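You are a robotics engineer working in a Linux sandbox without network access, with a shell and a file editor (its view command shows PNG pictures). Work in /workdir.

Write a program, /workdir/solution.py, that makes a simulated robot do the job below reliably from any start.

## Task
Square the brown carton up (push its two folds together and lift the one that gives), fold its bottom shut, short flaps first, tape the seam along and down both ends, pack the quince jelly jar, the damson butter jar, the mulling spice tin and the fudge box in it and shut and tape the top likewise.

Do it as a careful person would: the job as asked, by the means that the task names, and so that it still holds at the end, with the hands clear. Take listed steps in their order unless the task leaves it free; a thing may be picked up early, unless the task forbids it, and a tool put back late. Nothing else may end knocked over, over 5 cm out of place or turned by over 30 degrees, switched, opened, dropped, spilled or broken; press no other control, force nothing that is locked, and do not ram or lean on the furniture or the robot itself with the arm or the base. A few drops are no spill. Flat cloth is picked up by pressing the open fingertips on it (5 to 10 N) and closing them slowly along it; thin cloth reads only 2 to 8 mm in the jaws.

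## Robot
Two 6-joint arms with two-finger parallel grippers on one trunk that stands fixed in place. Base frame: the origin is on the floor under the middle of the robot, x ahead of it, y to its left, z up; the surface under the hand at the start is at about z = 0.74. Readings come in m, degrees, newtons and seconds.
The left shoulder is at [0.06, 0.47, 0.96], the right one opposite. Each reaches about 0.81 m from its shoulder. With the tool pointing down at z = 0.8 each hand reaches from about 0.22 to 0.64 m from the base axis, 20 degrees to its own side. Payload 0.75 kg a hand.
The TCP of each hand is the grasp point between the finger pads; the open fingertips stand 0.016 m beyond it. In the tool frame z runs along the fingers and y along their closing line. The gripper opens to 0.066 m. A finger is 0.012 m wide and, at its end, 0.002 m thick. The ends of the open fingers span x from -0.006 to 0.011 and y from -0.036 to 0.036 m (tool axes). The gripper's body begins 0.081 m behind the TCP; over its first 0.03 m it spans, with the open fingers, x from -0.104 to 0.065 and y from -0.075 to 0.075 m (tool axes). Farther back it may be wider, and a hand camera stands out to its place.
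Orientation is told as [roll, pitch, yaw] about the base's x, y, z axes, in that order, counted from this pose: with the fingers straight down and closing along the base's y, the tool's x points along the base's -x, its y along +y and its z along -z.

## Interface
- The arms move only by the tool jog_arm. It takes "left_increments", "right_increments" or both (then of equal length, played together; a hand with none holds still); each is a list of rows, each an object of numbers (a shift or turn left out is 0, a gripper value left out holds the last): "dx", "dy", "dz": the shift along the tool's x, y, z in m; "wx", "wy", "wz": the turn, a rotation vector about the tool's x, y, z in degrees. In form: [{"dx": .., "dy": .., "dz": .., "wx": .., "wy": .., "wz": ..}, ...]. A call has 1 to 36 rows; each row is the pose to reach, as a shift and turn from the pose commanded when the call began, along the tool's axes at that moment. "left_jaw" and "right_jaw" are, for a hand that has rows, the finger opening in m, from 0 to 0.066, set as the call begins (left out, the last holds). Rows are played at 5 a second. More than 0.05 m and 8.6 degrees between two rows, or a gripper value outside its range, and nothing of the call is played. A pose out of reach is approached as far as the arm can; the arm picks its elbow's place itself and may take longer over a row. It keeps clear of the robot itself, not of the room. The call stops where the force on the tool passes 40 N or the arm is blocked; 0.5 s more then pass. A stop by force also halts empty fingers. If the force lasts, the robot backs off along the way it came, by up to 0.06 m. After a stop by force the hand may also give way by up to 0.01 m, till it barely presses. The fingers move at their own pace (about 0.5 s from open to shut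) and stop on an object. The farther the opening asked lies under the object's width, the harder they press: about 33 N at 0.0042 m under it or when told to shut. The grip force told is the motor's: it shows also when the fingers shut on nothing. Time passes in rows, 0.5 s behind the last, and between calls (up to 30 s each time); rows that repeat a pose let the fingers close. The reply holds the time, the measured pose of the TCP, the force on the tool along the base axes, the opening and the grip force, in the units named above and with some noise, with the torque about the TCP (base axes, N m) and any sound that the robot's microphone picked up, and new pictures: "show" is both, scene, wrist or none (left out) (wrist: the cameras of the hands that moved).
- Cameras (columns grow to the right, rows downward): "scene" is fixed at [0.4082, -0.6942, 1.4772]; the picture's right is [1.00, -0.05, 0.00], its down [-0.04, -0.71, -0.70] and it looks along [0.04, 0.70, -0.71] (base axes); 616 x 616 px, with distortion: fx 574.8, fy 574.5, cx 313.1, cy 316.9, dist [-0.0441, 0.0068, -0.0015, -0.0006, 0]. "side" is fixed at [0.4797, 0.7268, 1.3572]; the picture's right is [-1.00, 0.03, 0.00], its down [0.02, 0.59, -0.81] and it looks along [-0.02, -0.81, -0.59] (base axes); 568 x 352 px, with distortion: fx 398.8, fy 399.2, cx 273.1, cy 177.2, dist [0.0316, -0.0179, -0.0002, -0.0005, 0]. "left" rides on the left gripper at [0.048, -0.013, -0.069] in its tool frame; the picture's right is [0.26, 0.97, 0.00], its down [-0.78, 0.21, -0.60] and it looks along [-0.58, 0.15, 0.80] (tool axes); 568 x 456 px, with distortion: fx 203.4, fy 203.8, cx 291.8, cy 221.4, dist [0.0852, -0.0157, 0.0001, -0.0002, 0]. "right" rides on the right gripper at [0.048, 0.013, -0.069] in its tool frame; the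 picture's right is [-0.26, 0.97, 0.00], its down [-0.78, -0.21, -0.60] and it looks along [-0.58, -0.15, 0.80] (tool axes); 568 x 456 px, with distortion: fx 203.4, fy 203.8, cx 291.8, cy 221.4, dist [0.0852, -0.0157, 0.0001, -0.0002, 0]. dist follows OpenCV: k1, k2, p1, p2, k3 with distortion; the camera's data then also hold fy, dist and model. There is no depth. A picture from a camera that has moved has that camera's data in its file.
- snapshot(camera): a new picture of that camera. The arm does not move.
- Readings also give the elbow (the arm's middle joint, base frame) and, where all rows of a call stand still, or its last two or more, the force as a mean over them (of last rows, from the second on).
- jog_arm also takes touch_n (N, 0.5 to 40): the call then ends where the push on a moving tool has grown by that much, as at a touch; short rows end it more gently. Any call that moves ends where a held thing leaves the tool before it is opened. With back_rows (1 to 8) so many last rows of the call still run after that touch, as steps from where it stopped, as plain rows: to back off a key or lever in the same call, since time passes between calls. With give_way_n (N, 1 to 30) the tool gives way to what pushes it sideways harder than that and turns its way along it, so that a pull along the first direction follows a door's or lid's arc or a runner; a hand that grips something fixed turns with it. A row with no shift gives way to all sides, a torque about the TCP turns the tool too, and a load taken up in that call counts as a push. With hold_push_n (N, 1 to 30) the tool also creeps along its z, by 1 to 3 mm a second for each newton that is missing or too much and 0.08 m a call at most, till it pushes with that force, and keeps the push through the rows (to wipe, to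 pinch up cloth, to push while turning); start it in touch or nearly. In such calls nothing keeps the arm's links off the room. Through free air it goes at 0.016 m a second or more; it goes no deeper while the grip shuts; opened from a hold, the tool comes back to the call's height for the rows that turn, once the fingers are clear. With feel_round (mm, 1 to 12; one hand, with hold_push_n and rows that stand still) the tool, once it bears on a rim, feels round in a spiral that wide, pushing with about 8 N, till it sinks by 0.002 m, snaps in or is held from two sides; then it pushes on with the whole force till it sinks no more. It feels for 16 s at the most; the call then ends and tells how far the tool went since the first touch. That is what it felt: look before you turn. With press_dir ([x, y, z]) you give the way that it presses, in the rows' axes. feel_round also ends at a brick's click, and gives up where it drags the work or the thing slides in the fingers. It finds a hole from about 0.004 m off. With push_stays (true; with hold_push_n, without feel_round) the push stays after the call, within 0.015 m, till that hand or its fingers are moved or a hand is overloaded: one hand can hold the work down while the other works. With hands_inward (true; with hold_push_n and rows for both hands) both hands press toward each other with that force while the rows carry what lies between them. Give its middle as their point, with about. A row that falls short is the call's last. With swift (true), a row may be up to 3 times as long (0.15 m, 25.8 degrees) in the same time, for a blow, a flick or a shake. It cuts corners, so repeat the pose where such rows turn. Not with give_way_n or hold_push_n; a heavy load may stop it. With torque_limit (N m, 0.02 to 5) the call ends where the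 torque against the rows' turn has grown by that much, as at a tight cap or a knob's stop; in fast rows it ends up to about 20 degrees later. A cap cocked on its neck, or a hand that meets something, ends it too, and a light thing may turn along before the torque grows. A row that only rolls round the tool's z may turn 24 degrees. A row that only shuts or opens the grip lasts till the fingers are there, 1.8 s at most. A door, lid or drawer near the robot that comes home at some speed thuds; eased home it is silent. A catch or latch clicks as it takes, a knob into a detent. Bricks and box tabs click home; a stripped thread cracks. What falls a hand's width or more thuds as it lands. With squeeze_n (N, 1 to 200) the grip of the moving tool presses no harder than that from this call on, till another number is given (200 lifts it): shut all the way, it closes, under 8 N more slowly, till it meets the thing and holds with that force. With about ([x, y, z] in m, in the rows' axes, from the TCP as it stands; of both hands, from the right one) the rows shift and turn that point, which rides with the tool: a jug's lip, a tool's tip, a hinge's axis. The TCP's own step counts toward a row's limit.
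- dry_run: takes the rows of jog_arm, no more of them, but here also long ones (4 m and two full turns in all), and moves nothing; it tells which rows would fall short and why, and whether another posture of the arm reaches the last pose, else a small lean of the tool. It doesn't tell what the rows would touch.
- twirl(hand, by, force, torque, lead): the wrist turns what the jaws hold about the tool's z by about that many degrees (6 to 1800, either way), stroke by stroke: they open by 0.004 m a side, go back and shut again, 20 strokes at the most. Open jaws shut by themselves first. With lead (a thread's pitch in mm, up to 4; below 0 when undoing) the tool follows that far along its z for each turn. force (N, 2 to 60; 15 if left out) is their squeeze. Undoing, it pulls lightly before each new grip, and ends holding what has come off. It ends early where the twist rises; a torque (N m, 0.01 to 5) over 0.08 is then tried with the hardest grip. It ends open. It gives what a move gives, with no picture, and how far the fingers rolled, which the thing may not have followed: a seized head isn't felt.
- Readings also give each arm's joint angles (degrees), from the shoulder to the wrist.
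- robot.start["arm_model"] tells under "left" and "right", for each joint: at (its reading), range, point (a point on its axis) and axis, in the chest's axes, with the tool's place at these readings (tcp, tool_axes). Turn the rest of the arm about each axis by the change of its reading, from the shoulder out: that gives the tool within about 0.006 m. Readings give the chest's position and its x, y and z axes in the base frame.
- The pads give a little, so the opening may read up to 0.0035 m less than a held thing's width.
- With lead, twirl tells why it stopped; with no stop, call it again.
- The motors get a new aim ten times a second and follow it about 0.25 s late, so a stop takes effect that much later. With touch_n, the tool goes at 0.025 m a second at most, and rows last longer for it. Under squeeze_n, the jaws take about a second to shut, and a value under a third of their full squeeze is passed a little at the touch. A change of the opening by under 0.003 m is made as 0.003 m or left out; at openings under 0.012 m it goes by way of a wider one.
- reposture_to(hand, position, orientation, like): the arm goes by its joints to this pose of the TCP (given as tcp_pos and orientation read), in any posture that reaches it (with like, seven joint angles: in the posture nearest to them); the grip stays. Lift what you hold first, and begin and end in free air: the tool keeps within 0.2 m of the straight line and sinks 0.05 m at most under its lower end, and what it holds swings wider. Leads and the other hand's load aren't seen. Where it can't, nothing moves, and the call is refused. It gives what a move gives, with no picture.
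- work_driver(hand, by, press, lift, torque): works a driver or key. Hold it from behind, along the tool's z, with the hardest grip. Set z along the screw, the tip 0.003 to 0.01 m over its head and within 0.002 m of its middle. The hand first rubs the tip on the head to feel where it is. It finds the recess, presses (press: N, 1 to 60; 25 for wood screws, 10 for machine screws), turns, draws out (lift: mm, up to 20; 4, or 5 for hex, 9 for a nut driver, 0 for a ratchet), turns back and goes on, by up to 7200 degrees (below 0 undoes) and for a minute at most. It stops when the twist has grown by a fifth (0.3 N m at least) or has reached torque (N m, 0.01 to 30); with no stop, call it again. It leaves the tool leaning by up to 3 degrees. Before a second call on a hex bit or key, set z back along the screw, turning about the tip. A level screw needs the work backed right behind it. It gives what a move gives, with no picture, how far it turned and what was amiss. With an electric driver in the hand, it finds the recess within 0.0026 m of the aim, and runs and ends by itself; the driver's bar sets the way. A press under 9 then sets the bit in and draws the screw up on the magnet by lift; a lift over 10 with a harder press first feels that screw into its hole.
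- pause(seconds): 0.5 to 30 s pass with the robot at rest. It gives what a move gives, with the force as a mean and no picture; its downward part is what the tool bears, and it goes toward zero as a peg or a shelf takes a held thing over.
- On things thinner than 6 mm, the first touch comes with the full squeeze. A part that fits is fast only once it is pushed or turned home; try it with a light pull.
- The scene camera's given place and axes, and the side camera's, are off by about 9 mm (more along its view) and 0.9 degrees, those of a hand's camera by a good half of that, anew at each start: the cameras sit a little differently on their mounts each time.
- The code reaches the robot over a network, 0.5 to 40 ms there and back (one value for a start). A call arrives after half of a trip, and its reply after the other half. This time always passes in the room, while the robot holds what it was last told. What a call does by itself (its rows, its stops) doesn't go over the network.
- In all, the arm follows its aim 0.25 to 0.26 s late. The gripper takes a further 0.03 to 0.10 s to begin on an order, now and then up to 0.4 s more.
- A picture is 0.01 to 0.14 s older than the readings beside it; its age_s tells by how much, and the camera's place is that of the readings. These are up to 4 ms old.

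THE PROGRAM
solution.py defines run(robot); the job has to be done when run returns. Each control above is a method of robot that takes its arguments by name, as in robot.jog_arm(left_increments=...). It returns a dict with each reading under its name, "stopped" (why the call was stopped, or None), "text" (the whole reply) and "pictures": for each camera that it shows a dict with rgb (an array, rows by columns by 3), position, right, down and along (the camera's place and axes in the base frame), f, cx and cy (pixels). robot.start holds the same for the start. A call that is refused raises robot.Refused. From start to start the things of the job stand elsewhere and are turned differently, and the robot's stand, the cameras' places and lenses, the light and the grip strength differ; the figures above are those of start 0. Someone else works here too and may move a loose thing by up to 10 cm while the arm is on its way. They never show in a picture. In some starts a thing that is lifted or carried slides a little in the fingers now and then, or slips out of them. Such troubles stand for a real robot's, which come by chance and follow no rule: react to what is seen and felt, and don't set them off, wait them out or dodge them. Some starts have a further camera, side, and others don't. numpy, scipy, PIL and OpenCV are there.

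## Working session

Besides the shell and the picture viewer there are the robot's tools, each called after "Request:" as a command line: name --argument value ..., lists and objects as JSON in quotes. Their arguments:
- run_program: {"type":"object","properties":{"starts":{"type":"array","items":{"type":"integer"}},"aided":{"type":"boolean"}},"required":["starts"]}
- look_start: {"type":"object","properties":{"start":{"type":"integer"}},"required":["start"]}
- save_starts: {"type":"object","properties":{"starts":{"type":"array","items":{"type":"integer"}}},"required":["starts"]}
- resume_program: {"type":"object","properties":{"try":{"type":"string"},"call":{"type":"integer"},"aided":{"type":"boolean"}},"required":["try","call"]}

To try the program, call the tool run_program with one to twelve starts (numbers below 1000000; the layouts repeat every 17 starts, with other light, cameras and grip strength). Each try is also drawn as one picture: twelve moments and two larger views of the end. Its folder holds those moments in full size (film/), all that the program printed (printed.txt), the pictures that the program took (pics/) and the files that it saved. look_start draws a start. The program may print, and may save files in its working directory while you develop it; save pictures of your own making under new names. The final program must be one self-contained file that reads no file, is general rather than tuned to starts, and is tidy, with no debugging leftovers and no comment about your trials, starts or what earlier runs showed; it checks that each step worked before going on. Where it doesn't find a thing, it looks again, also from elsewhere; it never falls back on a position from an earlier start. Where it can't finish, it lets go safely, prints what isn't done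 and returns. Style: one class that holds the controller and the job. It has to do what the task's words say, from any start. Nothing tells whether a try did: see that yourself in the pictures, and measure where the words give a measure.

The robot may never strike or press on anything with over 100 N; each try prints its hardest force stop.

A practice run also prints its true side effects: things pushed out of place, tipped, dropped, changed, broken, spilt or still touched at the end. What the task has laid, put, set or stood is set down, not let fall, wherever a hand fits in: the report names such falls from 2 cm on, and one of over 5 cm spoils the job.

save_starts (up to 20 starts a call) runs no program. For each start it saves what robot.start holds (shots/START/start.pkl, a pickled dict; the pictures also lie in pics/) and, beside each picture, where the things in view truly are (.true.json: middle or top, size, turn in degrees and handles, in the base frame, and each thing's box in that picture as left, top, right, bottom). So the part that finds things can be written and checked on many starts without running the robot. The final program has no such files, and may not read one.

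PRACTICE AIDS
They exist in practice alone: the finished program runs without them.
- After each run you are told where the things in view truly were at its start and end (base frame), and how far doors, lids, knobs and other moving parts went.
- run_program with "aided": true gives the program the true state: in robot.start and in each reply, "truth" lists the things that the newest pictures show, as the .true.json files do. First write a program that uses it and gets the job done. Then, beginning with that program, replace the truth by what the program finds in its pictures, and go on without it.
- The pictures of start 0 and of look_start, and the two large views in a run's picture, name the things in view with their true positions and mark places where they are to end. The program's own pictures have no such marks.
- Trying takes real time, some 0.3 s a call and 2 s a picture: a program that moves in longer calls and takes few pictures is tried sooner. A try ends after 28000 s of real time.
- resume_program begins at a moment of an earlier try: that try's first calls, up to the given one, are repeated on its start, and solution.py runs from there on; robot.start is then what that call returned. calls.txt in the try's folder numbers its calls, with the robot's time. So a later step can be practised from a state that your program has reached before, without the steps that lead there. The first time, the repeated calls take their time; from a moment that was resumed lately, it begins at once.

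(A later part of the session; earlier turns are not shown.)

```bash
cd /workdir/src; sed -n 1,450p d_job.py
```

```text
    # ---------------------------------------------------------------- places on the carton

    def flat(self, along, across, height):
        """A point by the lying carton: along its tube and to the left of the panel that lies on the table."""
        return vec(*self.centre, 0) + rot_z(self.turn) @ vec(along, across, height)

    @property
    def opening(self):
        """The angle by which the lying carton's side walls have risen."""
        return 90 + self.skew if self.skew > -80 else 2

    def at(self, a, b, h):
        return vec(*self.centre, self.rim) + rot_z(self.turn) @ vec(a, b, h)

    def on_flap(self, side, angle, radius, along=0.0):
        """A point on the outside of a flap that is folded in by the angle."""
        hinge, drop = (0.108, 0.004) if side in (FAR, NEAR) else (0.0735, 0.0)
        return self.at(*rot_z(90 * side) @ vec(hinge - radius * sin(angle) + 0.002 * cos(angle), along,
                                               radius * cos(angle) + 0.002 * sin(angle) - drop))

    def lookout(self, hand):
        """A pose clear of the work from which the hand's camera sees the standing carton."""
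        side = 1 if hand == 'left' else -1
        axes = aim(-55 * side, 42)
        return vec(*self.centre, self.rim) - 0.27 * axes[:, 2], axes

    # ---------------------------------------------------------------- the job

    def attempt(self, action):
        """Runs an action and tells whether it went through."""
        try:
            action()
        except RuntimeError as trouble:
            print('Trying again, as', trouble)
            return False
        return True

    def retry(self, action, recover, tries=3):
        """Runs an action; after trouble it recovers and begins again."""
        for _ in range(tries - 1):
            if self.attempt(action):
                return
            recover()
        action()

    def back_off(self, hand):
        """Takes a hand straight up from the work; it opens first unless it holds something."""
        if not self.held[hand]:
            self.grip(hand, OPEN, squeeze_n=200)
        pose = self.pose(hand)
        self.move(**{hand: raised(pose, np.clip(0.96 - pose[0][2], 0.02, 0.14))})

    def way_off(self, hand):
        """A hand's way off the standing carton: back along its fingers and up over the flaps."""
        point, axes = self.pose(hand)
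        point = point - 0.02 * axes[:, 2]
        return [(point, axes), (vec(*point[:2], max(point[2], self.rim + 0.11)), axes)]

    def stand_back(self):
        """Takes both hands off the standing carton and finds it afresh."""
        self.move(**self.both(self.way_off))
        self.move(**self.both(self.lookout), swing=True)
        self.find_carton(shift=0.02, turn=8, shear=2)

    def survey(self):
        first = [self.view_of(name, self.robot.start['pictures'][name]) for name in self.cameras]
        self.move(left=(vec(0.34, 0.14, 1.04), aim(0, 14)), right=(vec(0.34, -0.4, 1.04), aim(0, 14)), swing=True)
        for hand in HANDS:
            self.repose(hand, self.goal[hand])
        second = self.shoot(*CAMERAS)
        for hand in HANDS:
            self.calibrate_mount([view for view in first + second if view['name'] == hand])
        self.centre = vec(0.42, -0.14)
        if not (self.see_carton(0.015, 4, 0.5, first, search=True)
                and self.see_carton(0.004, 1, 0.5, second, still=True)):
            self.find_carton(shift=0.02, shear=0.5)
        self.move(left=(self.flat(-0.06, 0.32, 1.02), aim(0, 18)), right=(self.flat(-0.02, -0.38, 1.02), aim(0, 20)))
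        self.look_twice(lambda: self.see_goods([view for view in first + second if view['name'] != 'right']), 'goods')
        self.look_twice(lambda: self.see_gun(self.flat(0.05, -0.39, 0)[:2], 0.2), 'tape gun')
        ahead = self.centre[0]
        self.bottom_place = vec(max(0.36, ahead - 0.085), -0.108), -22
        self.turning_x = max(0.335, ahead - 0.1)
        self.top_place = vec(max(0.385, ahead - 0.08), -0.13), -31

    def room_to_goods(self):
        return min((place - self.centre) @ rot_z(self.turn)[:2, 1] for place, _ in self.goods.values()) - 0.113

    def centre_carton(self):
        """Drags the flat carton to where both hands have room beside it."""
        least = 0.15 + 0.263 - (self.centre - self.gun[0][:2]) @ rot_z(self.turn)[:2, 1]
        most = self.room_to_goods() - 0.2
        way = vec(np.clip(0.42 - self.centre[0], -0.05, 0.02),
                  np.clip(-0.14 - self.centre[1], least, most) if least < most else (least + most) / 2, 0)
        if np.linalg.norm(way) < 0.015:
            return
        point, axes = self.flat(0, -0.075, TABLE + 0.012), aim(self.turn + 90, 15)
        self.move(right=(point + vec(0, 0, 0.08), axes), right_jaw=OPEN, swing=True)
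        self.move(right=(point + vec(0, 0, 0.014), axes))
        self.feel({'right': vec(0, 0, -0.004)}, 10)
        pressed = self.goal['right'][0] - vec(0, 0, 0.003)
        self.move(right=[(pressed, axes), (pressed + 1.1 * way + 0.008 * unit(way), axes)], step=0.01)
        self.move(right=(self.goal['right'][0] + vec(0, -0.1, 0.2), axes))
        self.centre = self.centre + way[:2]
        self.find_carton(shear=0.5)

    def leave_flat_carton(self):
        self.back_off('right')
        self.find_carton(shift=0.02, shear=0.5)

    def square_up(self):
        crease_heights = (0.0015, 0.001), (0.0003, 0.002), (0.003, 0.0), (0.001, -0.001), (0.002, 0.003)
        for number, heights in enumerate(crease_heights):
            if self.opening < 8:
                self.retry(self.centre_carton, self.leave_flat_carton)
            if not self.attempt(lambda: self.push_folds(*heights) and self.raise_walls()):
                point, axes = self.pose('right')
                self.move(right=(point + rot_z(self.turn) @ vec(0, -0.08, 0.03), axes), step=0.015)
            self.move(left=raised(self.goal['left'], 0.1), right=raised(self.goal['right'], 0.1))
            self.move(left=(self.flat(-0.06, 0.15, 1.04), aim(self.turn - 60, 30)), swing=True,
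                      right=(self.flat(-0.1, -0.22, 1.04), aim(self.turn + 50, 30)))
            self.find_carton(shift=0.015, shear=8)
            if self.opening > (55 if number < 2 else 40):
                return
        raise RuntimeError('the carton does not open')

    def push_folds(self, left_height, right_height):
        """Pokes both folds at the height of their creases and lifts the right one; tells whether it gave."""
        _, inward, up = rot_z(self.turn).T
        left_axes, right_axes = aim(self.turn - 85, 35, -90), aim(self.turn + 90, 29)

        def beside(height):
            right_fold = -0.131 - 2 * HALF_WIDE * cos(self.opening)
            return {'left': (self.flat(-0.025, 0.126, TABLE + height), left_axes),
                    'right': (self.flat(-0.025, right_fold, TABLE + height + 0.005), right_axes)}

        self.move(**beside(0.08), left_jaw=0.0, right_jaw=0.0, swing=True)
        self.find_carton(shift=0.004, turn=1.5, shear=0.5 if self.opening < 8 else 2)
        self.move(**beside(0.016))
        if not self.feel({hand: -0.004 * up for hand in HANDS}, 14):
            raise RuntimeError('the table is not where it was seen')
        left, right = (self.pose(hand)[0] for hand in HANDS)
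        right = right + right_height * up + max(0, 2 * HALF_WIDE * sin(self.opening) - 0.01) * up
        left = left + left_height * up
        self.move(left=(left, left_axes), right=(right, right_axes))
        self.move(left=(left - 0.018 * inward, left_axes), right=(right + 0.012 * inward, right_axes), step=0.01)
        if self.lag('left')[2] > 0.003:
            self.move(left=raised(self.goal['left'], 0.001 - self.lag('left')[2]))
        for _ in range(12):
            self.move(right=(self.goal['right'][0] + 0.006 * inward, right_axes))
            press = -self.lag('right') @ inward
            slid = (self.pose('right')[0] - right) @ inward > 0.03 + press
            force = np.linalg.norm(self.reading['right_wrist_force'])
            if slid or press > (0.022 if self.opening < 8 else 0.005) or force > 30:
                break
        if slid:
            self.move(right=(self.goal['right'][0] - 0.03 * inward, right_axes))
            return False
        if self.opening >= 8:
            return True
        start, (was_left, was_right) = self.goal['right'][0], (self.pose(hand)[0] for hand in HANDS)
        arc = [(start + 0.35 * (sin(angle) * up + (1 - cos(angle)) * inward), right_axes) for angle in sweep(0, 12, 1)]
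        self.move(right=arc)
        closer = np.linalg.norm(was_left - was_right) - np.linalg.norm(self.pose('left')[0] - self.pose('right')[0])
        if closer > 0.007 and self.pose('left')[0][2] < was_left[2] + 0.002:
            return True
        self.move(right=arc[::-2] + [(start - 0.04 * inward, right_axes)])
        self.move(left=(left + 0.004 * up, left_axes))
        return False

    def raise_walls(self):
        """Swings the right fold over the left hand's fingertips, bending the creases past square."""
        turn, along, (_, inward, up) = self.turn, rot_z(self.turn)[:2, 0], rot_z(self.turn).T
        stop, fold = self.goal['left'][0], self.pose('right')[0] - 0.006 * self.pose('right')[1][:, 0]
        start = np.degrees(np.arcsin((fold[2] - self.pose('left')[0][2]) / (2 * HALF_WIDE)))
        hinge = fold + 0.152 * (cos(start) * inward - sin(start) * up)
        away = np.clip(0.24 - self.room_to_goods(), 0, 0.07)

        def shift(angle):
            return -away * np.clip((angle - 70) / 12, 0, 1) * inward

        def right_pose(angle):
            """The fingers lean over the rising fold and cover it like a roof, so that it cannot ride up."""
            axes = aim(turn + 90, np.interp(angle, (30, 50, 78, 105, 125), (29, 22, -14, -14, 8)))
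            radius = np.interp(angle, (30, 50, 72, 88), (0.144, 0.147, 0.147, 0.15))
            depth = np.interp(angle, (72, 88), (0, 0.01))
            corner = hinge + shift(angle) + radius * (sin(angle) * up - cos(angle) * inward)
            return corner + axes @ vec(0.006 + 0.3 * depth, 0, depth), axes

        def left_pose(angle):
            height = np.interp(angle, (30, 60, 75, 90, 105, 135), (0, 0.003, 0.02, 0.045, 0.05, 0.045))
            out = np.interp(angle, (30, 60), (0, 0.005)) - height * cos(angle) / sin(angle)
            return (stop + shift(angle) + height * up + out * inward,
                    aim(turn - 85, np.interp(angle, (75, 100), (35, 62)), np.interp(angle, (70, 86), (-90, 0))))

        def spring_back(angle):
            """Notes where the tube will lie when it is let go from this angle."""
            self.centre = (hinge + shift(angle) + HALF_LONG * inward)[:2] + (self.centre - hinge[:2]) @ along * along
            self.skew = max(angle - 68, 3) - 90

        for angles in (sweep(start, 70, 4)[1:], sweep(70, 86, 1.05)[1:], sweep(86, 116, 3.5)[1:]):
            self.move(right=[right_pose(angle) for angle in angles], left=[left_pose(angle) for angle in angles])
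            if self.lag('right') @ inward < -0.02:
                raise RuntimeError('the walls do not rise')
            spring_back(angles[-1])
        for angle in (121, 125, 129, 133, 137):
            self.move(right=right_pose(angle), left=left_pose(angle))
            if self.lag('right') @ (up - inward) > 0.009:
                break
        spring_back(133)
        angles, axes = sweep(angle - 10, 88), right_pose(125)[1]
        back = [(right_pose(angle)[0], axes) for angle in angles]
        self.move(right=back + [(back[-1][0] - 0.105 * inward + 0.003 * up, axes)],
                  left=[left_pose(max(angle, 110)) for angle in angles])

    def on_roof(self, along, tilt, height):
        """The right hand's pose with the fingers round the lying tube's upper wall."""
        return (self.flat(along, -2 * HALF_WIDE * cos(self.opening) + 0.01,
                          TABLE + 0.005 + 2 * HALF_WIDE * sin(self.opening) + height), aim(self.turn, tilt, -90))

    def lift_tube(self):
        self.move(right=self.on_roof(-0.15, 50, 0.1), right_jaw=OPEN, swing=True)
        self.find_carton(shift=0.004, turn=1.5, shear=2)
        self.move(right=[self.on_roof(-0.145, 56, 0.012), self.on_roof(-0.1, 60, 0.012)], step=0.02)
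        self.centre[0] = max(self.centre[0], 0.375)
        self.move(right=[self.on_roof(-0.06, 70, 0.012), self.on_roof(-0.033, 85, 0.008)], step=0.016)
        self.take('right', 'carton', 0.001, 0.008)
        self.move(right=raised(self.goal['right'], 0.98 - self.goal['right'][0][2]))

    def leave_tube(self):
        """Draws the open fingers out of the lying tube and looks for it again."""
        self.release('right', OPEN)
        height = max(0.012, self.pose('right')[0][2] - self.on_roof(0, 0, 0)[0][2])
        self.move(right=[self.on_roof(-0.1, 60, height), self.on_roof(-0.145, 56, height),
                         self.on_roof(-0.15, 50, 0.12)])
        self.find_carton(shift=0.02, turn=8, shear=8)

    def stand_up(self):
        """Pinches the upper wall, stands the tube bottom up and shears it square."""
        self.retry(self.lift_tube, self.leave_tube)
        pitched = self.turn + 90
        self.centre, self.turn = self.bottom_place
        self.rim = RIM_UPSIDE_DOWN

        def hanging(azimuth, height):
            return self.at(0, 0, height) + rot_z(azimuth) @ vec(0, -HALF_WIDE, 0), aim(azimuth, 0)

        self.move(right=[(vec(0.45, -0.17, 0.99), aim(pitched, 0)), hanging(pitched + 25, 0.05),
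                         hanging(180 + self.turn, 0.028)],
                  left=[(self.at(-0.2, 0.14, 0.15), aim(self.turn - 15, 35)),
                        (self.at(-0.22, -0.01, 0.13), aim(self.turn, 50))], swing=True)
        self.move(right=hanging(180 + self.turn, -0.003), step=0.006, squeeze_n=6)
        self.feel({'right': vec(0, 0, -0.005)}, 10)
        self.move(right=raised(self.pose('right'), -0.004), squeeze_n=200)
        self.skew = -self.skew
        self.centre = self.at(-HALF_WIDE * sin(self.skew), HALF_WIDE * (1 - cos(self.skew)), 0)[:2]
        self.find_carton(shear=7)
        self.shear_square()
        self.release('right', 0.05)
        axes = aim(180 + self.turn, 0)
        self.move(right=[(self.at(0, 0.07, 0.04), lean(self.turn + 90, 8, axes)),
                         (self.at(0, 0.06, 0.1), lean(self.turn + 90, 18, axes)),
                         (self.at(0.02, 0, 0.14), lean(self.turn + 90, 15, aim(self.turn + 130, 0)))])

    def shear_square(self):
        """Pushes the near flap's end while the right hand holds the left wall, a little past square."""
        for depth in (-0.092, -0.078):
            axes = aim(self.turn, 50)
            self.centre = self.at(HALF_WIDE * sin(self.skew), HALF_WIDE * (cos(self.skew) - 1), 0)[:2]
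            self.move(left=[(self.at(-0.2, -0.035, 0.07), axes), (self.at(-0.19, -0.035, 0.015), axes),
                            (self.at(-0.15, -0.035, 0.015), axes)], left_jaw=0.0)
            self.move(left=(self.at(depth, -0.035, 0.015), axes), step=0.012)
            self.move(left=(self.at(-0.135, -0.035, 0.015), axes), step=0.006)
            self.move(left=[(self.at(-0.16, -0.035, 0.015), axes), (self.at(-0.19, -0.02, 0.08), axes)], left_jaw=0.04)
            self.skew = 5
            self.expect(NEAR, 0, 5)
            self.find_carton(shift=0.008, shear=6)
            if self.skew < 9:
                return

    def shut_flaps(self):
        def fold_all():
            self.find_carton(shift=0.008, shear=5)
            if self.flaps[RIGHT] < 25:  # once folded, the right flap keeps the short ones down
                self.fold_short_flaps()
            self.fold_left_flap()
            self.fold_right_flap()
            self.hold_seam()

        self.retry(fold_all, self.leave_flaps, 4)

    def leave_flaps(self):
        """Turns a pinched left flap back out of the short flaps' way, and takes both hands off."""
        if self.held['left']:
            self.move(left=[self.pinch(angle) for angle in sweep(20, -25, 8)])
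            self.release('left', 0.04)
            self.move(left=[self.pinch(-15, 0.06), self.pinch(-10, 0.085, 0.03)])
            self.flaps[LEFT] = -5
        self.move(**self.both(self.way_off))
        self.flaps[:], self.flap_doubt[:] = np.clip(self.flaps, (45, -30, 45, -30), (60, 30, 60, 30)), 20

    def fold_short_flaps(self):
        """Folds the far flap, which braces the tube, then the near one; the right hand's fingers end on both."""
        upright, left_axes = aim(self.turn, 0, -90), aim(self.turn, 50)

        def far(angle):
            """The sloping back of a finger bears on the flap's edge, which hardly pushes the carton."""
            axes = aim(self.turn, np.interp(angle, (65, 104), (40, 0)), -90)
            depth = np.interp(angle, (0, 55, 65), (0.035, 0.022, 0))
            edge = self.on_flap(FAR, angle, np.interp(angle, (55, 65), (FLAP, 0.052)))
            return edge + axes @ vec(0, -0.036 - 0.466 * depth, depth), axes

        def near(angle):
            return self.on_flap(NEAR, angle, np.interp(angle, (60, 100), (0.054, 0.045))), left_axes

        start = min(self.flaps[FAR], 40) - 12
        self.move(right=raised(far(start), 0.04), right_jaw=OPEN,
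                  left=(self.at(-0.19, 0.03, 0.06), left_axes), left_jaw=0.04, swing=True)
        self.find_carton(shift=0.004, turn=2)
        self.move(right=[far(angle) for angle in sweep(start, 104, 7)] + [(self.at(0.0785, 0, -0.021), upright)],
                  left=(self.at(-0.135, 0, -0.01), left_axes), step=0.02)
        self.move(left=[near(angle) for angle in sweep(min(self.flaps[NEAR], 40) - 20, 103)], step=0.02)
        self.move(right=[(self.at(*place), upright) for place in ((0.086, 0, 0), (0.086, 0, 0.07))])
        self.expect(FAR, 50, 12)
        self.expect(NEAR, 100, 6)
        self.see_carton(shear=4)
        upright = aim(self.turn, 0, -90)
        self.move(right=(self.at(0.04, -0.012, 0.062), upright))
        inside_right_flap = (0.019, -0.013, 0.034), (0.005, -0.013, 0.005), (0.003, -0.014, -0.012)
        aside = (0.002, -0.028, -0.02), (0.001, -0.028, -0.025)
        drag = 0.003 if self.rim == RIM_UPSIDE_DOWN else 0.0  # the empty carton slides along by so much
        self.move(right=[(self.at(a - drag, b, h), upright) for a, b, h in inside_right_flap + aside], step=0.012)
        self.move(left=(self.at(-0.17, 0, 0.06), left_axes))
        self.expect(FAR, 100, 8)

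    def pinch(self, angle, back=0.0, height=0.0):
        """The left hand's pose on the near end of the left flap."""
        return (self.on_flap(LEFT, angle, 0.054, 0.08 + back) + vec(0, 0, height),
                from_rotvec(rot_z(self.turn)[:, 0] * angle) @ aim(self.turn, 80))

    def push(self, hand, angle):
        """A hand's pose on the outside of the long flap on its side; it comes from below one that hangs out."""
        side = 1 if hand == 'left' else -1
        axes = aim(-80, 70) if hand == 'left' else aim(max(self.turn + 90, 68), 55)
        if angle < -30:
            b, h = (np.interp(angle, (-60, -30), ends) for ends in ((0.17, 0.105), (0, 0.03)))
            return self.at(-0.04, side * b, h), axes
        radius = np.interp(angle, (-30, 30, 90), (0.05, 0.056, 0.046))
        return self.on_flap(LEFT if side > 0 else RIGHT, angle, radius, 0.05 if side > 0 else -0.04), axes

    def on_left_flap(self, angle):
        return self.pinch(angle, 0, -0.005) if self.held['left'] else self.push('left', angle)

    def fold_left_flap(self):
        """Folds it far enough to keep the short flaps down."""
        for first, last in ((self.meet_left_flap(), 40), (46, 72)):
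            self.move(left=[self.on_left_flap(angle) for angle in sweep(first, last, 6)])
            if np.linalg.norm(self.lag('left')) > (0.018 if last == 40 else 0.03):
                raise RuntimeError('a short flap is in the way')
        for side, angle, doubt in ((FAR, 80, 10), (NEAR, 80, 10), (LEFT, 64, 8)):
            self.expect(side, angle, doubt)

    def meet_left_flap(self):
        """The empty carton's flap is pinched, as a push would shove the carton away; gives the angle to go on from."""
        if self.rim == RIM_UPRIGHT:
            start = max(self.flaps[LEFT] - 30, -60)
            self.move(left=[(self.at(-0.12, 0.16, 0.11), aim(-60, 45)), raised(self.push('left', start), 0.08)],
                      left_jaw=0.02, swing=True)
            self.see_carton(0.005, 2)
            return start
        self.move(left=self.pinch(self.flaps[LEFT], 0.085, 0.01), left_jaw=0.05, swing=True)
        self.see_carton(0.008, 4)
        self.move(left=[self.pinch(self.flaps[LEFT], 0.06), self.pinch(self.flaps[LEFT])])
        self.take('left', 'left flap', 0.001, 0.008)
        return self.flaps[LEFT]

    def fold_right_flap(self):
        """Pushes it over while the left hand holds the left one, and then holds it near the far end."""
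        start = max(self.flaps[RIGHT] - 30, -60)
        point, axes = self.push('right', start)
        self.move(right=(self.at(0.0, -0.035, 0.11), lean(self.turn + 90, 15, aim(self.turn, 0, -90))), swing=True)
        self.move(right=[(self.at(-0.02, -0.15, 0.11), aim(max(self.turn + 90, 72), 35)),
                         (point + rot_z(self.turn) @ vec(0, -0.02, 0), axes)])
        self.see_carton(0.008, 4)
        self.expect(RIGHT, 90, 3)
        self.move(right=[self.push('right', angle) for angle in sweep(start, 95)])
        self.move(right=[(self.at(0.045, -0.032, h), axes) for h in (-0.004, -0.012)], right_jaw=0.03)

    def hold_seam(self):
        """Presses both long flaps down with the left hand's open fingers, one on each."""
        axes = aim(self.turn, 50)

        def push(angle):
            finger = self.on_flap(LEFT, angle, np.interp(angle, (50, 90), (0.055, 0.04)), 0.02)
            return finger - rot_z(self.turn) @ vec(0, 0.034, 0), axes

        if self.held['left']:
            self.held['left'] = None
            self.move(left=self.pinch(55), left_jaw=0.014, hold=1)
            self.move(left=[self.pinch(45, 0.07), self.pinch(30, 0.09, 0.05)])
        else:
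            self.move(left=[self.push('left', 40), raised(self.push('left', 0), 0.06)])
        self.move(left=(self.at(-0.13, 0.03, 0.11), axes), left_jaw=OPEN, swing=True)
        for side, angle, doubt in ((FAR, 92, 3), (NEAR, 92, 3), (LEFT, 30, 15)):
            self.expect(side, angle, doubt)
        self.see_carton(0.008, 4)
        start = self.flaps[LEFT] - 15
        self.move(left=[raised(push(start), 0.04)] + [push(angle) for angle in sweep(start, 90)]
                  + [(self.at(-0.02, 0, -0.035), axes)], step=0.02)
        self.move(right=(self.at(0.05, -0.07, 0.07), self.goal['right'][1]))
        self.move(right=self.lookout('right'), swing=True)
        self.check_shut()

    def check_shut(self):
        """Looks for a long flap that stands open, and then measures the shut carton."""
        views = self.shoot(*CAMERAS)
        self.flaps[:], self.flap_doubt[:] = 91, (1, 25, 1, 25)
        self.see_carton(0.008, 4, 2, views, search=True)
        if min(self.flaps[LEFT], self.flaps[RIGHT]) < 60:
            raise RuntimeError('a long flap stands open')
        self.flaps[:], self.flap_doubt[:] = 91, 1

    # ---------------------------------------------------------------- taping

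    def gun_grip(self, droop, height=0.0):
        """The right hand's pose on the gun at its resting place, the handle lifted so that the head droops."""
        middle, yaw = self.gun
        head = vec(0.15, 0, -0.025)
        point = middle + rot_z(yaw) @ (head + rot_y(droop) @ (GUN_GRIP - head))
        return point + vec(0, 0, height - TCP_TO_TIP), aim(yaw, 0, 180)

    def gun_pose(self, a, h, tilt, b=0.0, yaw=0):
        """The right hand's pose for the roller's middle at a, b, h, the handle tilted toward the near end."""
        gun = rot_z(self.turn + yaw) @ rot_y(-tilt) @ np.array([[0, 1, 0], [0, 0, -1], [-1, 0, 0]])
        middle, seated = gun_in_hand(self.gun_seat)
        axes = gun @ seated.T
        return self.at(a, b + self.aside, h) - gun @ GUN_ROLLER - axes @ middle, axes

    def roller(self):
        """The roller's a, b and h."""
        (point, axes), (middle, seated) = self.pose('right'), gun_in_hand(self.gun_seat)
        return (point + axes @ (middle + seated @ GUN_ROLLER) - self.at(0, self.aside, 0)) @ rot_z(self.turn)

    def find_gun(self):
        self.look_twice(lambda: self.see_gun(self.gun[0][:2], 0.13), 'tape gun')

    def over_gun(self):
        point, axes = self.gun_grip(0, 0.16)
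        return point + rot_z(self.gun[1]) @ vec(0.025, 0, 0), lean(self.gun[1], 8, axes)
```

```bash
cd /workdir/src; sed -n 450,893p d_job.py; cat z_final.py
```

```text
    def suit_gun_to_wrist(self):
        """The wrist has a dead sector; there the jaws turn the gun by a few degrees as they shut."""
        middle, yaw = self.gun
        grip = middle + rot_z(yaw) @ GUN_GRIP
        toward = np.degrees(np.arctan2(grip[1] - SHOULDER['right'][1], grip[0] - SHOULDER['right'][0]))
        if abs(yaw - toward) < 10:
            yaw = toward + (10 if yaw - toward > -3 else -10)
        self.gun = grip - rot_z(yaw) @ GUN_GRIP, yaw

    def take_gun(self):
        self.suit_gun_to_wrist()
        self.move(right=self.over_gun(), right_jaw=OPEN, swing=True)
        self.find_gun()
        self.suit_gun_to_wrist()
        self.move(right=self.gun_grip(0, 0.07), swing=True)
        self.move(right=[self.gun_grip(0, 0.04), self.gun_grip(0)], step=0.018)
        self.take('right', 'tape gun', 0.015, 0.035, hold=4, squeeze_n=10)
        self.move(right=[self.gun_grip(droop) for droop in sweep(4, GUN_DROOP, 4)])
        self.grip('right', 0.0, squeeze_n=200)
        self.gun_lifted = True
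        self.move(right=self.gun_grip(GUN_DROOP, 0.07))
        self.see_gun_in_hand()

    def fetch_gun(self):
        self.retry(self.take_gun, self.drop_gun_grip)

    def drop_gun_grip(self):
        """After trouble the gun is laid down, to be taken afresh."""
        if self.gun_lifted:
            self.lay_gun_down()
        self.release('right', OPEN, squeeze_n=200)
        self.back_off('right')

    def lay_gun_down(self):
        if self.gun_lifted:
            self.move(right=self.gun_grip(GUN_DROOP, 0.09), swing=True)
            self.gun_lifted = False
            lowering = [self.gun_grip(droop) for droop in sweep(GUN_DROOP, 0, 5)]
            self.move(right=[self.gun_grip(GUN_DROOP, 0.02)] + lowering, step=0.02)
        self.release('right', OPEN)

    def put_gun_back(self):
        self.retry(self.lay_gun_down, lambda: self.back_off('right'))
        self.move(right=[self.gun_grip(0, 0.07), self.over_gun()], swing=True)
        self.find_gun()

    def lay_tape(self):
        self.retry(self.stroke, self.break_off_stroke)
        self.lift_gun(left=[raised(self.goal['left'], 0.09), self.lookout('left')])
        if self.rips:
            raise RuntimeError('the tape has not parted')
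        self.check_shut()

    def stroke(self):
        """Lays one strip: up the far wall, along the seam and down the near wall."""
        if not self.gun_lifted:
            self.fetch_gun()
        self.move(right=[self.gun_pose(0.13, 0.06, 14, -0.14), self.gun_pose(0.143, 0.045, 14)], swing=True)
        self.see_gun_in_hand()
        self.rips, self.aside = 0, 0.0
        self.tape_far_wall()
        self.tape_seam()
        self.tape_near_wall()

    def lift_gun(self, **other_hand):
        """Takes the gun off the carton and aside, which parts a tape that is not yet cut."""
        a, _, h = self.roller()
        a, tilt = (-0.16, 38) if a < -0.11 else (0.143 if a > 0.11 else a, 14)
        self.move(right=self.gun_pose(a, h + 0.015, tilt), step=0.012)
        self.move(right=[self.gun_pose(a, 0.07, tilt), self.gun_pose(-0.02, 0.08, 15, -0.17)], **other_hand)

    def break_off_stroke(self):
        if self.gun_lifted:
            self.lift_gun()
        else:
            self.back_off('right')
        self.find_carton(shear=1.5)

    def on_far_wall(self, a, h, tilt):
        return self.gun_pose(a, h, tilt, WALL_LANE)

    def tape_far_wall(self):
        """Each rip tells of 2 cm laid. Tape takes only near the wall's middle, so it is tried to either side too."""
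        self.move(right=self.on_far_wall(0.143, 0.045, 14))
        for self.aside in (0.0, 0.01, -0.01):
            self.move(right=self.on_far_wall(0.143, -0.055, 14), step=0.02)
            self.move(right=self.on_far_wall(0.118, -0.055, 9), step=0.01)
            for h, tilt in ((-0.055, 3), (-0.045, 4), (-0.035, 6), (-0.025, 8), (-0.015, 10)):
                self.move(right=self.on_far_wall(0.088, h, tilt), step=0.004)
            if self.rips > 1:
                return self.move(right=self.on_far_wall(0.088, -0.005, 12), step=0.004)
            self.move(right=self.on_far_wall(0.143, -0.015, 14), step=0.012)
        raise RuntimeError('the tape did not take on the far wall')

    def tape_seam(self):
        """Rolls over the far edge, and along the seam till the roller drops off the near edge."""
        before = self.rips
        over_edge = (0.1, 0.012), (0.095, 0.014), (0.085, 0), (0.05, -0.004)
        self.move(right=[self.gun_pose(a, h, 10, 0.002) for a, h in over_edge], step=0.008)
        if self.rips <= before:
            raise RuntimeError('the tape did not take on the seam')
        self.see_gun_in_hand()
        b = 0.003 - np.clip(self.roller()[1], -0.01, 0.01)
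        self.hold_beside_seam()
        self.move(right=[self.gun_pose(-0.02, -0.008, 10, b), self.gun_pose(-0.1, -0.008, 12, b + 0.003)], step=0.012)
        press = self.lag('right')[2]
        for a in np.arange(-0.112, -0.16, -0.008):
            self.move(right=self.gun_pose(a, -0.008, 14, b + 0.005))
            if self.lag('right')[2] < press - 0.005:
                break
        if self.rips < before + 3:
            raise RuntimeError('the tape ran off the seam')

    def hold_beside_seam(self):
        """The left hand makes way for the gun and holds the carton down by its left edge."""
        axes = aim(self.turn - 70, 55)
        if np.linalg.norm(to_rotvec(axes.T @ self.goal['left'][1])) > 30:
            self.move(left=(self.at(-0.04, 0, 0.05), aim(self.turn, 50)))
            self.move(left=[(self.at(-0.08, 0.07, 0.06), aim(self.turn - 30, 30)), (self.at(0, 0.06, 0.04), axes)],
                      swing=True)
            self.move(left=[(self.at(0, 0.052, 0.004), axes), (self.at(-0.003, 0.063, -0.028), axes)],
                      left_jaw=0.04, step=0.018)

    def on_near_wall(self, a, h, tilt=64):
        """The head points a little to the left, as it gives to the right when it presses."""
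        return self.gun_pose(a, h, tilt, WALL_LANE, 4)

    def tape_near_wall(self):
        """Presses in just under the edge, short of sliding the carton, and rolls down while the tape takes."""
        along = rot_z(self.turn)[:, 0]
        self.move(right=[self.on_near_wall(-0.135, -0.004, 30), self.on_near_wall(-0.14, 0.002, 60)], step=0.012)
        before = self.most_rips = self.rips
        for self.aside in self.aside + vec(0, 0.01, -0.01, 0.016, -0.016):
            self.see_gun_in_hand()
            self.move(right=self.on_near_wall(-0.135, -0.008), step=0.012)
            rips = self.rips
            for push in (0.02, 0.006, 0.006, 0.006, 0.006, 0.006):
                self.steer_roller(-0.008, push * along)
                if self.rips != rips or self.lag('right') @ along < -0.012:
                    break
            for h in (-0.029, -0.045):
                self.steer_roller(h)
                if self.rips <= before:
                    break
            if self.most_rips > before + 1:
                return self.cut_tape()
            if self.rips < before:
                break
            self.move(right=(self.goal['right'][0] - 0.04 * along, self.goal['right'][1]), step=0.012)
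        raise RuntimeError('the tape did not take on the near wall')

    def steer_roller(self, h, shift=0.0):
        """Takes the roller to a height. The gun sags in the jaws as it presses, so it is seen anew."""
        point, axes = raised(self.goal['right'], h - self.roller()[2])
        self.move(right=(point + shift, axes), step=0.004, hold=1)
        self.see_gun_in_hand()

    def cut_tape(self):
        """Rocks the gun back till its blade bites."""
        a, _, h = self.roller()
        for tilt in (47, 40, 34):
            if self.rips:
                self.move(right=self.on_near_wall(a + 0.012, h, tilt), hold=1)

    # ---------------------------------------------------------------- turning over and packing

    def clamp(self, hand, gap, h, pitch, spin, roll=0.0):
        """The pose of a hand at a long wall, `gap` off it, rolled about the line between the hands."""
        side = 1 if hand == 'left' else -1
        axes = from_rotvec(rot_z(self.turn)[:, 1] * roll) @ aim(self.turn - 90 * side, 90 - pitch, spin)
        return self.at(0, side * (0.0785 + gap), h), axes

    def both(self, poses_of):
        return {hand: poses_of(hand) for hand in HANDS}

    def squeeze(self, lag):
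        """Steps the hands toward each other till they are held off by the lag; gives their goals' gap to the walls."""
        across = rot_z(self.turn)[:, 1]
        for _ in range(10):
            self.move(left=(self.goal['left'][0] - 0.004 * across, self.goal['left'][1]),
                      right=(self.goal['right'][0] + 0.004 * across, self.goal['right'][1]))
            held_off = (self.lag('left') - self.lag('right')) @ across
            if held_off > lag or (held_off > lag / 2 and -across @ self.reading['right_wrist_force'] > 11):
                return (self.goal['left'][0] - self.goal['right'][0]) @ across / 2 - 0.0785
        raise RuntimeError('the carton is not between the hands')

    def carry(self, place, turn, poses_of, parts):
        """Moves the carton between the hands to a place; poses_of(hand, part of the way) tells how they hold it."""
        centre, start, poses = self.centre, self.turn, {hand: [] for hand in HANDS}
        for part in np.linspace(0, 1, parts + 1)[1:]:
            self.centre, self.turn = centre + (place - centre) * part, start + (turn - start) * part
            for hand in HANDS:
                poses[hand].append(poses_of(hand, part))
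        self.move(**poses)

    def turn_over(self):
        if self.rim == RIM_UPSIDE_DOWN:
            self.move(right=self.lookout('right'), swing=True)
            self.find_carton(shear=1.5)
            self.slide_to_lane()
            self.roll_over()
        self.move(left=(self.at(0, 0.25, 0.16), aim(-90, 35)), swing=True)

    def slide_to_lane(self):
        """Slides the carton to where level hands keep clear of the goods and the gun, and turns it straight."""
        self.move(**self.both(lambda hand: self.clamp(hand, 0.05, 0.04, 45, 180)),
                  left_jaw=OPEN, right_jaw=OPEN, swing=True)
        self.find_carton(shift=0.004, turn=2, shear=1)
        self.move(**self.both(lambda hand: [self.clamp(hand, gap, -0.045, 40, 180) for gap in (0.03, 0.008)]))
        gap = self.squeeze(0.006)
        least, most = self.gun[0][1] + 0.33, self.nearest_goods() - 0.34
        lane = np.clip(self.centre[1], least, most) if least < most else (least + most) / 2
        self.carry(self.centre, 0, lambda hand, part: self.clamp(hand, gap, -0.045, 40, 180), 5)
        lane = max(lane, 0.22 - np.sqrt(0.585 ** 2 - (self.centre[0] - SHOULDER['left'][0]) ** 2))
        self.carry(vec(self.centre[0], lane), 0,
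                   lambda hand, part: self.clamp(hand, gap, -0.045, 40 - 15 * part ** 2, 180), 8)
        self.move(**self.both(lambda hand: self.clamp(hand, 0.014, -0.045, 25, 180)))

    def roll_over(self):
        """Only the pads grip card, so the hands lie almost level while they clamp the carton and roll it."""
        def pose(hand, h, pitch, roll=0.0):
            return self.clamp(hand, gap, h, pitch, 180, 6 - roll)

        self.see_carton(shear=1)
        gap, h = 0.007, -0.055
        self.move(**self.both(lambda hand: pose(hand, h, 10)), left_jaw=0.04, right_jaw=0.04)
        gap = self.squeeze(0.016)
        top, low = 0.94 - self.rim, TABLE + 0.003 - h - self.rim
        self.carry(vec(self.turning_x, self.centre[1]), 0,
                   lambda hand, part: pose(hand, h + (top - h) * part ** 0.6, 10 - 5 * part), 8)
        self.carry(self.centre, 0, lambda hand, part: pose(hand, top, 5 - 10 * part, 180 * part), 32)
        self.carry(self.centre, 0, lambda hand, part: pose(hand, top + (low - top) * part, -5 - 9 * part, 180), 12)
        self.rim, self.skew, self.flaps[:], self.flap_doubt[:], gap = RIM_UPRIGHT, -self.skew, 0, 3, 0.004
        self.move(**self.both(lambda hand: pose(hand, -0.035, -25, 180)), step=0.008)
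        self.move(**self.both(lambda hand: [self.clamp(hand, 0.035, -0.02, 40, 0), self.clamp(hand, 0.08, 0.1, 50, 0)]),
                  left_jaw=OPEN, right_jaw=OPEN)
        self.find_carton()

    def spread_flaps(self):
        """Bends both long flaps outward at once, to make room for the hand."""
        def inside(hand, angle, height=0.0):
            side = 1 if hand == 'left' else -1
            axes = lean(self.turn - 90 * side, np.interp(angle, (0, 60), (24, 4)), aim(self.turn, 0))
            finger = self.on_flap(LEFT if side > 0 else RIGHT, -angle, 0.052) + vec(0, 0, height)
            return finger + 0.033 * side * axes[:, 1], axes

        self.shift_sideways(-0.142, 1)
        self.move(**self.both(lambda hand: inside(hand, -15, 0.06)), left_jaw=OPEN, right_jaw=OPEN, swing=True)
        self.find_carton(shift=0.004, turn=2, shear=1)
        for side in (LEFT, RIGHT):
            self.expect(side, -30, 25)
        self.move(**self.both(lambda hand: [inside(hand, -15, 0.06), inside(hand, -15)]
                              + [inside(hand, angle) for angle in sweep(0, 112, 8)]))
        self.move(**self.both(lambda hand: [inside(hand, 80), inside(hand, 50, 0.02), inside(hand, 40, 0.09)]))
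        self.move(left=(self.at(0, 0.22, 0.2), aim(-90, 25)), right=self.clamp('right', 0.1, 0.12, 45, 0), swing=True)
        for side in (LEFT, RIGHT):
            self.expect(side, -55, 12)
        self.find_carton(shear=1)
        self.flap_doubt[:] = 2

    def shift_sideways(self, least, most):
        """Pushes the upright carton left, or hooks it right, with the right hand's open fingers at its right wall."""
        if least <= self.centre[1] <= most:
            return
        pushing = self.centre[1] < least
        way_in = (((0.1, 0.02, 35), (0.075, -0.02, 30), (0.012, -0.045, 27)) if pushing
                  else ((-0.03, 0.06, 70), (-0.03, -0.022, 75)))
        self.move(right=[self.clamp('right', *pose, 0) for pose in way_in], right_jaw=OPEN)
        self.turn, self.centre = 0, vec(self.centre[0], least + 0.008 if pushing else most - 0.008)
        self.move(right=self.clamp('right', 0 if pushing else -0.004, *way_in[-1][1:], 0), step=0.014)
        self.move(right=[self.clamp('right', *pose, 0) for pose in way_in[::-1] + ((0.1, 0.12, 45),)])
        self.find_carton(shear=1)

    def nearest_goods(self):
        return min(place[1] for place, _ in self.goods.values())

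    def finger_room(self, name, azimuth, offset):
        """The least gap between the other goods and the open fingers, which widen toward the hand."""
        gaps = [0.02]
        for other in self.goods.keys() - {name}:
            rise = GOODS[other] - GOODS[name] + GRIP_DEPTH[name]
            along, across = (self.goods[other][0] - self.goods[name][0]) @ rot_z(azimuth)[:2, :2]
            beyond = np.abs((along - offset + 0.2 * rise, across)) - vec(0.007, 0.036) - rise * vec(0.34, 0.466)
            gaps.append(np.linalg.norm(np.maximum(beyond, 0)) - 0.0255)
        return min(gaps)

    def choose_grasp(self, name):
        """The fingers' azimuth, and their offset along it: a box that stands close to others is taken off centre."""
        place, yaw = self.goods[name]
        toward = np.degrees(np.arctan2(*(place - SHOULDER['left'][:2])[::-1]))
        if name == 'fudge box':
            turns = [turn for turn in (yaw - toward + vec(90, 270)) % 360 - 180 if abs(turn) < 150]
            options = product(turns, (-0.022, -0.012, 0.0, 0.01, 0.02, 0.028))
        else:
            options = product(range(-60, 61, 15), (0.0,))

        def worth(option):
            room = self.finger_room(name, toward + option[0], option[1])
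            return room + 3 * min(room - 0.006, 0) - 0.00015 * abs(option[0]) - 0.7 * abs(option[1])

        turn, offset = max(options, key=worth)
        return toward + turn, offset

    def grasp_pose(self, name, tilt, height):
        azimuth, offset = self.grasp
        middle = vec(*self.goods[name][0], BOARD + GOODS[name] - GRIP_DEPTH[name] + height)
        return middle + offset * rot_z(azimuth)[:, 0], aim(azimuth, tilt)

    def hover(self, name, tilt):
        self.shift_sideways(-1, self.goods[name][0][1] - 0.21)
        self.grasp = self.choose_grasp(name)
        self.move(left=self.grasp_pose(name, tilt, 0.13), left_jaw=OPEN, swing=True)

    def pick(self, name, tilt):
        """Comes down over the thing with a look at each height, and feels its way for the last of it."""
        self.hover(name, tilt)
        self.look_twice(lambda: self.see_good(name), name)
        self.hover(name, tilt)
        for height in (0.06, 0.034):
            self.move(left=self.grasp_pose(name, tilt, height))
            self.keep_in_sight(name)
        self.move(left=self.grasp_pose(name, tilt, 0.018), step=0.008)
        if self.feel({'left': vec(0, 0, -0.003)}, 6):
            raise RuntimeError(f'the fingers do not get round the {name}')
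        self.take('left', name, 0.036, 0.06, hold=4, squeeze_n=12 if name == 'fudge box' else 200)
        self.move(left=self.grasp_pose(name, tilt, 0.2 - GOODS[name]))

    def place(self, name, a, b, azimuth, tilt, tip):
        def pose(a, b, lift):
            axes = lean(self.turn, tip * np.clip((0.14 - lift) / 0.05, 0, 1), aim(self.turn + azimuth, tilt))
            height = FLOOR - self.rim + GOODS[name] - GRIP_DEPTH[name] + 0.026 * sin(tip) + lift
            return self.at(a, b, height), lean(self.turn - 90, np.interp(lift, (0.02, 0.1), (0, 10)), axes)

        b += max(0, -0.012 - self.grasp[1])  # keeps a box that is held off centre clear of the right wall
        lane = SHOULDER['left'][1] - np.sqrt(0.595 ** 2 - (self.centre[0] - 0.06) ** 2)
        self.shift_sideways(lane - 0.008, lane + 0.012)
        self.check_held(name)
        self.move(left=[pose(0, 0.2, 0.185), pose(0, 0.14, 0.185)], swing=True)
        self.find_carton(shift=0.005, turn=2, shear=1)
        way = [pose(a * 0.3, 0.055, 0.165), pose(a * 0.6, b * 0.4 + 0.01, 0.105), pose(a, b, 0.05)]
        self.move(left=way, step=0.02)
        self.move(left=pose(a, b, 0.004), step=0.012)
        self.check_held(name)
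        if self.lag('left')[2] > 0.017:
            raise RuntimeError(f'the {name} does not go down to the floor of the carton')
        self.release('left', 0.063)
        self.move(left=way[::-1])
        self.look_twice(lambda: self.see_packed(name, a, b + self.grasp[1]), name)
        del self.goods[name]
        self.move(left=pose(0, 0.14, 0.185))
        self.find_carton(shift=0.005, turn=2, shear=1)

    def check_held(self, name):
        if self.held['left'] != name or self.width('left') < 0.036:
            self.held['left'] = None
            raise RuntimeError(f'the {name} slipped out of the fingers')

    def pack(self, name, a, b, azimuth, tilt, tip=0.0):
        """Sets a thing down at a, b, the fingers tilted toward an azimuth and tipped toward the far wall."""
        def pick_and_place():
            if name in self.goods:
                if not self.held['left']:
                    self.pick(name, tilt)
                self.place(name, a, b, azimuth, tilt, tip)

        self.retry(pick_and_place, self.look_over_goods, 5)

    def look_over_goods(self):
        """Takes the left hand off; if it is empty, it finds the goods afresh from further back and from two sides."""
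        self.back_off('left')
        if self.goods and not self.held['left']:
            views = []
            for shift in ((-0.13, -0.04), (-0.08, 0.04)):
                self.move(left=(vec(*self.middle_of_goods() + shift, 1.02), aim(0, 18)), swing=True)
                views += self.shoot('left')
            self.update_goods(views + self.shoot('scene', 'side'), 0.5)

    def after_tow(self, way):
        """The carton's centre and turn after its far right corner has been pulled along a straight way."""
        corner, turn = vec(0.106, -0.071, 0), self.turn
        for _ in range(10):
            turn += np.degrees(np.cross(rot_z(turn) @ corner, way / 10)[2] / 0.023)
        return (self.at(*corner) + way - rot_z(turn) @ corner)[:2], turn

    def miss_of_top_place(self, place):
        (centre, turn), (best_centre, best_turn) = place, self.top_place
        return np.linalg.norm(np.r_[(centre - best_centre) / vec(0.01, 0.02), (turn - best_turn) / 3])

    def slide_to_top_place(self):
        """Tows the carton by its far right corner to where its top can be taped; it turns as it trails."""
        def corner(inset, h):
            return self.at(0.102 - inset, inset - 0.068, h), aim(self.turn + 20, 18, -20)

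        if self.miss_of_top_place((self.centre, self.turn)) < 3:
            return
        self.move(right=corner(0.025, 0.09), right_jaw=0.0, left=(self.at(-0.03, 0.22, 0.18), aim(-70, 35)), swing=True)
        self.find_carton(shift=0.005, turn=2, shear=1)
        self.move(right=[corner(0.02, 0.04), corner(0.015, -0.025), corner(0, -0.025)])
        self.centre, self.turn = min((self.after_tow(vec(x, y, 0)) for x in np.arange(-0.04, 0.08, 0.005)
                                      for y in np.arange(-0.2, -0.015, 0.005)), key=self.miss_of_top_place)
        self.move(right=corner(-0.004, -0.025), step=0.012)
        self.move(right=[corner(0.015, -0.025), corner(0.025, 0.1)])
        self.find_carton(shift=0.015, turn=8, shear=1)

    def finish(self):
        self.move(right=self.lookout('right'), swing=True)
        self.check_shut()

    def steps(self):
        def patient(step):
            return partial(self.retry, step, self.stand_back)

        taping = [('fetch the tape gun', self.fetch_gun), ('tape the seam', self.lay_tape),
                  ('put the gun back', self.put_gun_back)]
        packing = [(f'pack the {name}', partial(self.pack, name, *place)) for name, place in PACKING.items()]
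        return [('find the things', self.survey), ('square the carton up', self.square_up),
                ('stand it bottom up', self.stand_up), ('fold the bottom shut', self.shut_flaps), *taping,
                ('turn it over', patient(self.turn_over)), ('spread the top flaps', patient(self.spread_flaps)),
                *packing, ('slide the carton', patient(self.slide_to_top_place)),
                ('fold the top shut', self.shut_flaps), *taping, ('finish', self.finish)]

    def set_down(self, hand):
        """Puts down what a hand holds: the gun and the goods where they came from, the carton where it is."""
        name = self.held[hand]
        if name == 'tape gun':
            if self.gun_lifted and abs(self.roller()[1]) < 0.1:
                self.lift_gun()
            self.lay_gun_down()
        elif name in GOODS:
            self.back_off(hand)
            self.move(**{hand: raised(self.taken_at[hand], 0.16)}, swing=True)
            self.move(**{hand: raised(self.taken_at[hand], 0.002)}, step=0.015)
        elif name == 'carton':
            self.feel({hand: vec(0, 0, -0.008)}, 20)
        self.held[hand] = None

    def let_go(self):
        for hand in HANDS[::-1]:
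            try:
                self.set_down(hand)
                self.back_off(hand)
            except RuntimeError as trouble:
                print(f'The {hand} hand is not clear, as {trouble}.')

    def work(self):
        steps = self.steps()
        for number, (name, step) in enumerate(steps):
            try:
                step()
            except Exception as trouble:
                print(f'Could not {name}, as {trouble}.')
                print('Not done:', ', '.join(name for name, _ in steps[number:]))
                self.let_go()
                return
        print('The carton is packed, shut and taped.')


def run(robot):
    CartonPacker(robot).work()
```

```bash
cd /workdir/runs; for r in 077_start* 079_start*; do echo -n "$r: "; ../dev/lg.sh $r 5-16 2>/dev/null | grep -E "tape_seam" | grep -oE "roller\[[-0-9 ]+\]" | awk -F'[][ ]' '{a=$2;b=$3; if(a>40 && a<90) printf(" | %d",b); else if (a<-60 && a>-88) printf(">%d",b)}'; echo; done; cat ../dev/lg.sh
```

```text
077_start401:  | -8 | -9
077_start410:  | 6>14
077_start412:  | 0>9 | 10>1>0>1
077_start415:  | 0>2 | 6
077_start420:  | -4 | 4
077_start421:  | -1 | 3
077_start422:  | -6 | 0
077_start423:  | 5>14 | 6>4>3
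077_start424:  | -3 | 2
077_start425:  | 4 | 10
077_start426:  | 0 | -6
077_start427:  | 2>9 | 4
079_start430:  | -2 | -1
079_start431:  | -1
079_start432:  | -3>17 | 13>4 | 15>8 | 7
079_start433:  | -2 | 1
079_start434:  | -1>9 | 18 | 18>0>2>2
079_start435:  | -8 | -5
079_start436:  | 8 | 1
079_start437:  | 4 | 9
079_start438:  | -2 | 8
079_start439:  | -6 | -3
079_start440:  | -3 | 5
079_start441:  | 4 | 7
#!/bin/bash
# lg.sh run-glob step [pattern]: the log from that step on
for d in /workdir/runs/$1; do echo "# $(basename $d)"; awk -v a=${2%-*} -v b=${2#*-} '/^=== [0-9]/{on=($2>=a && $2<=b)} on' $d/out.txt | grep -E "${3:-.}" | grep -v -E '^ +(\^|~|self\.|File|try|steps|paths|return|raise)' | sed -E 's/ S\(/(/; s/fold_//; s/_flaps//; s/ t=[0-9.]+//; s/\[ +/[/g; s/  +/ /g; s/-0 /0 /g' | cut -c1-${W:-190}; done
```

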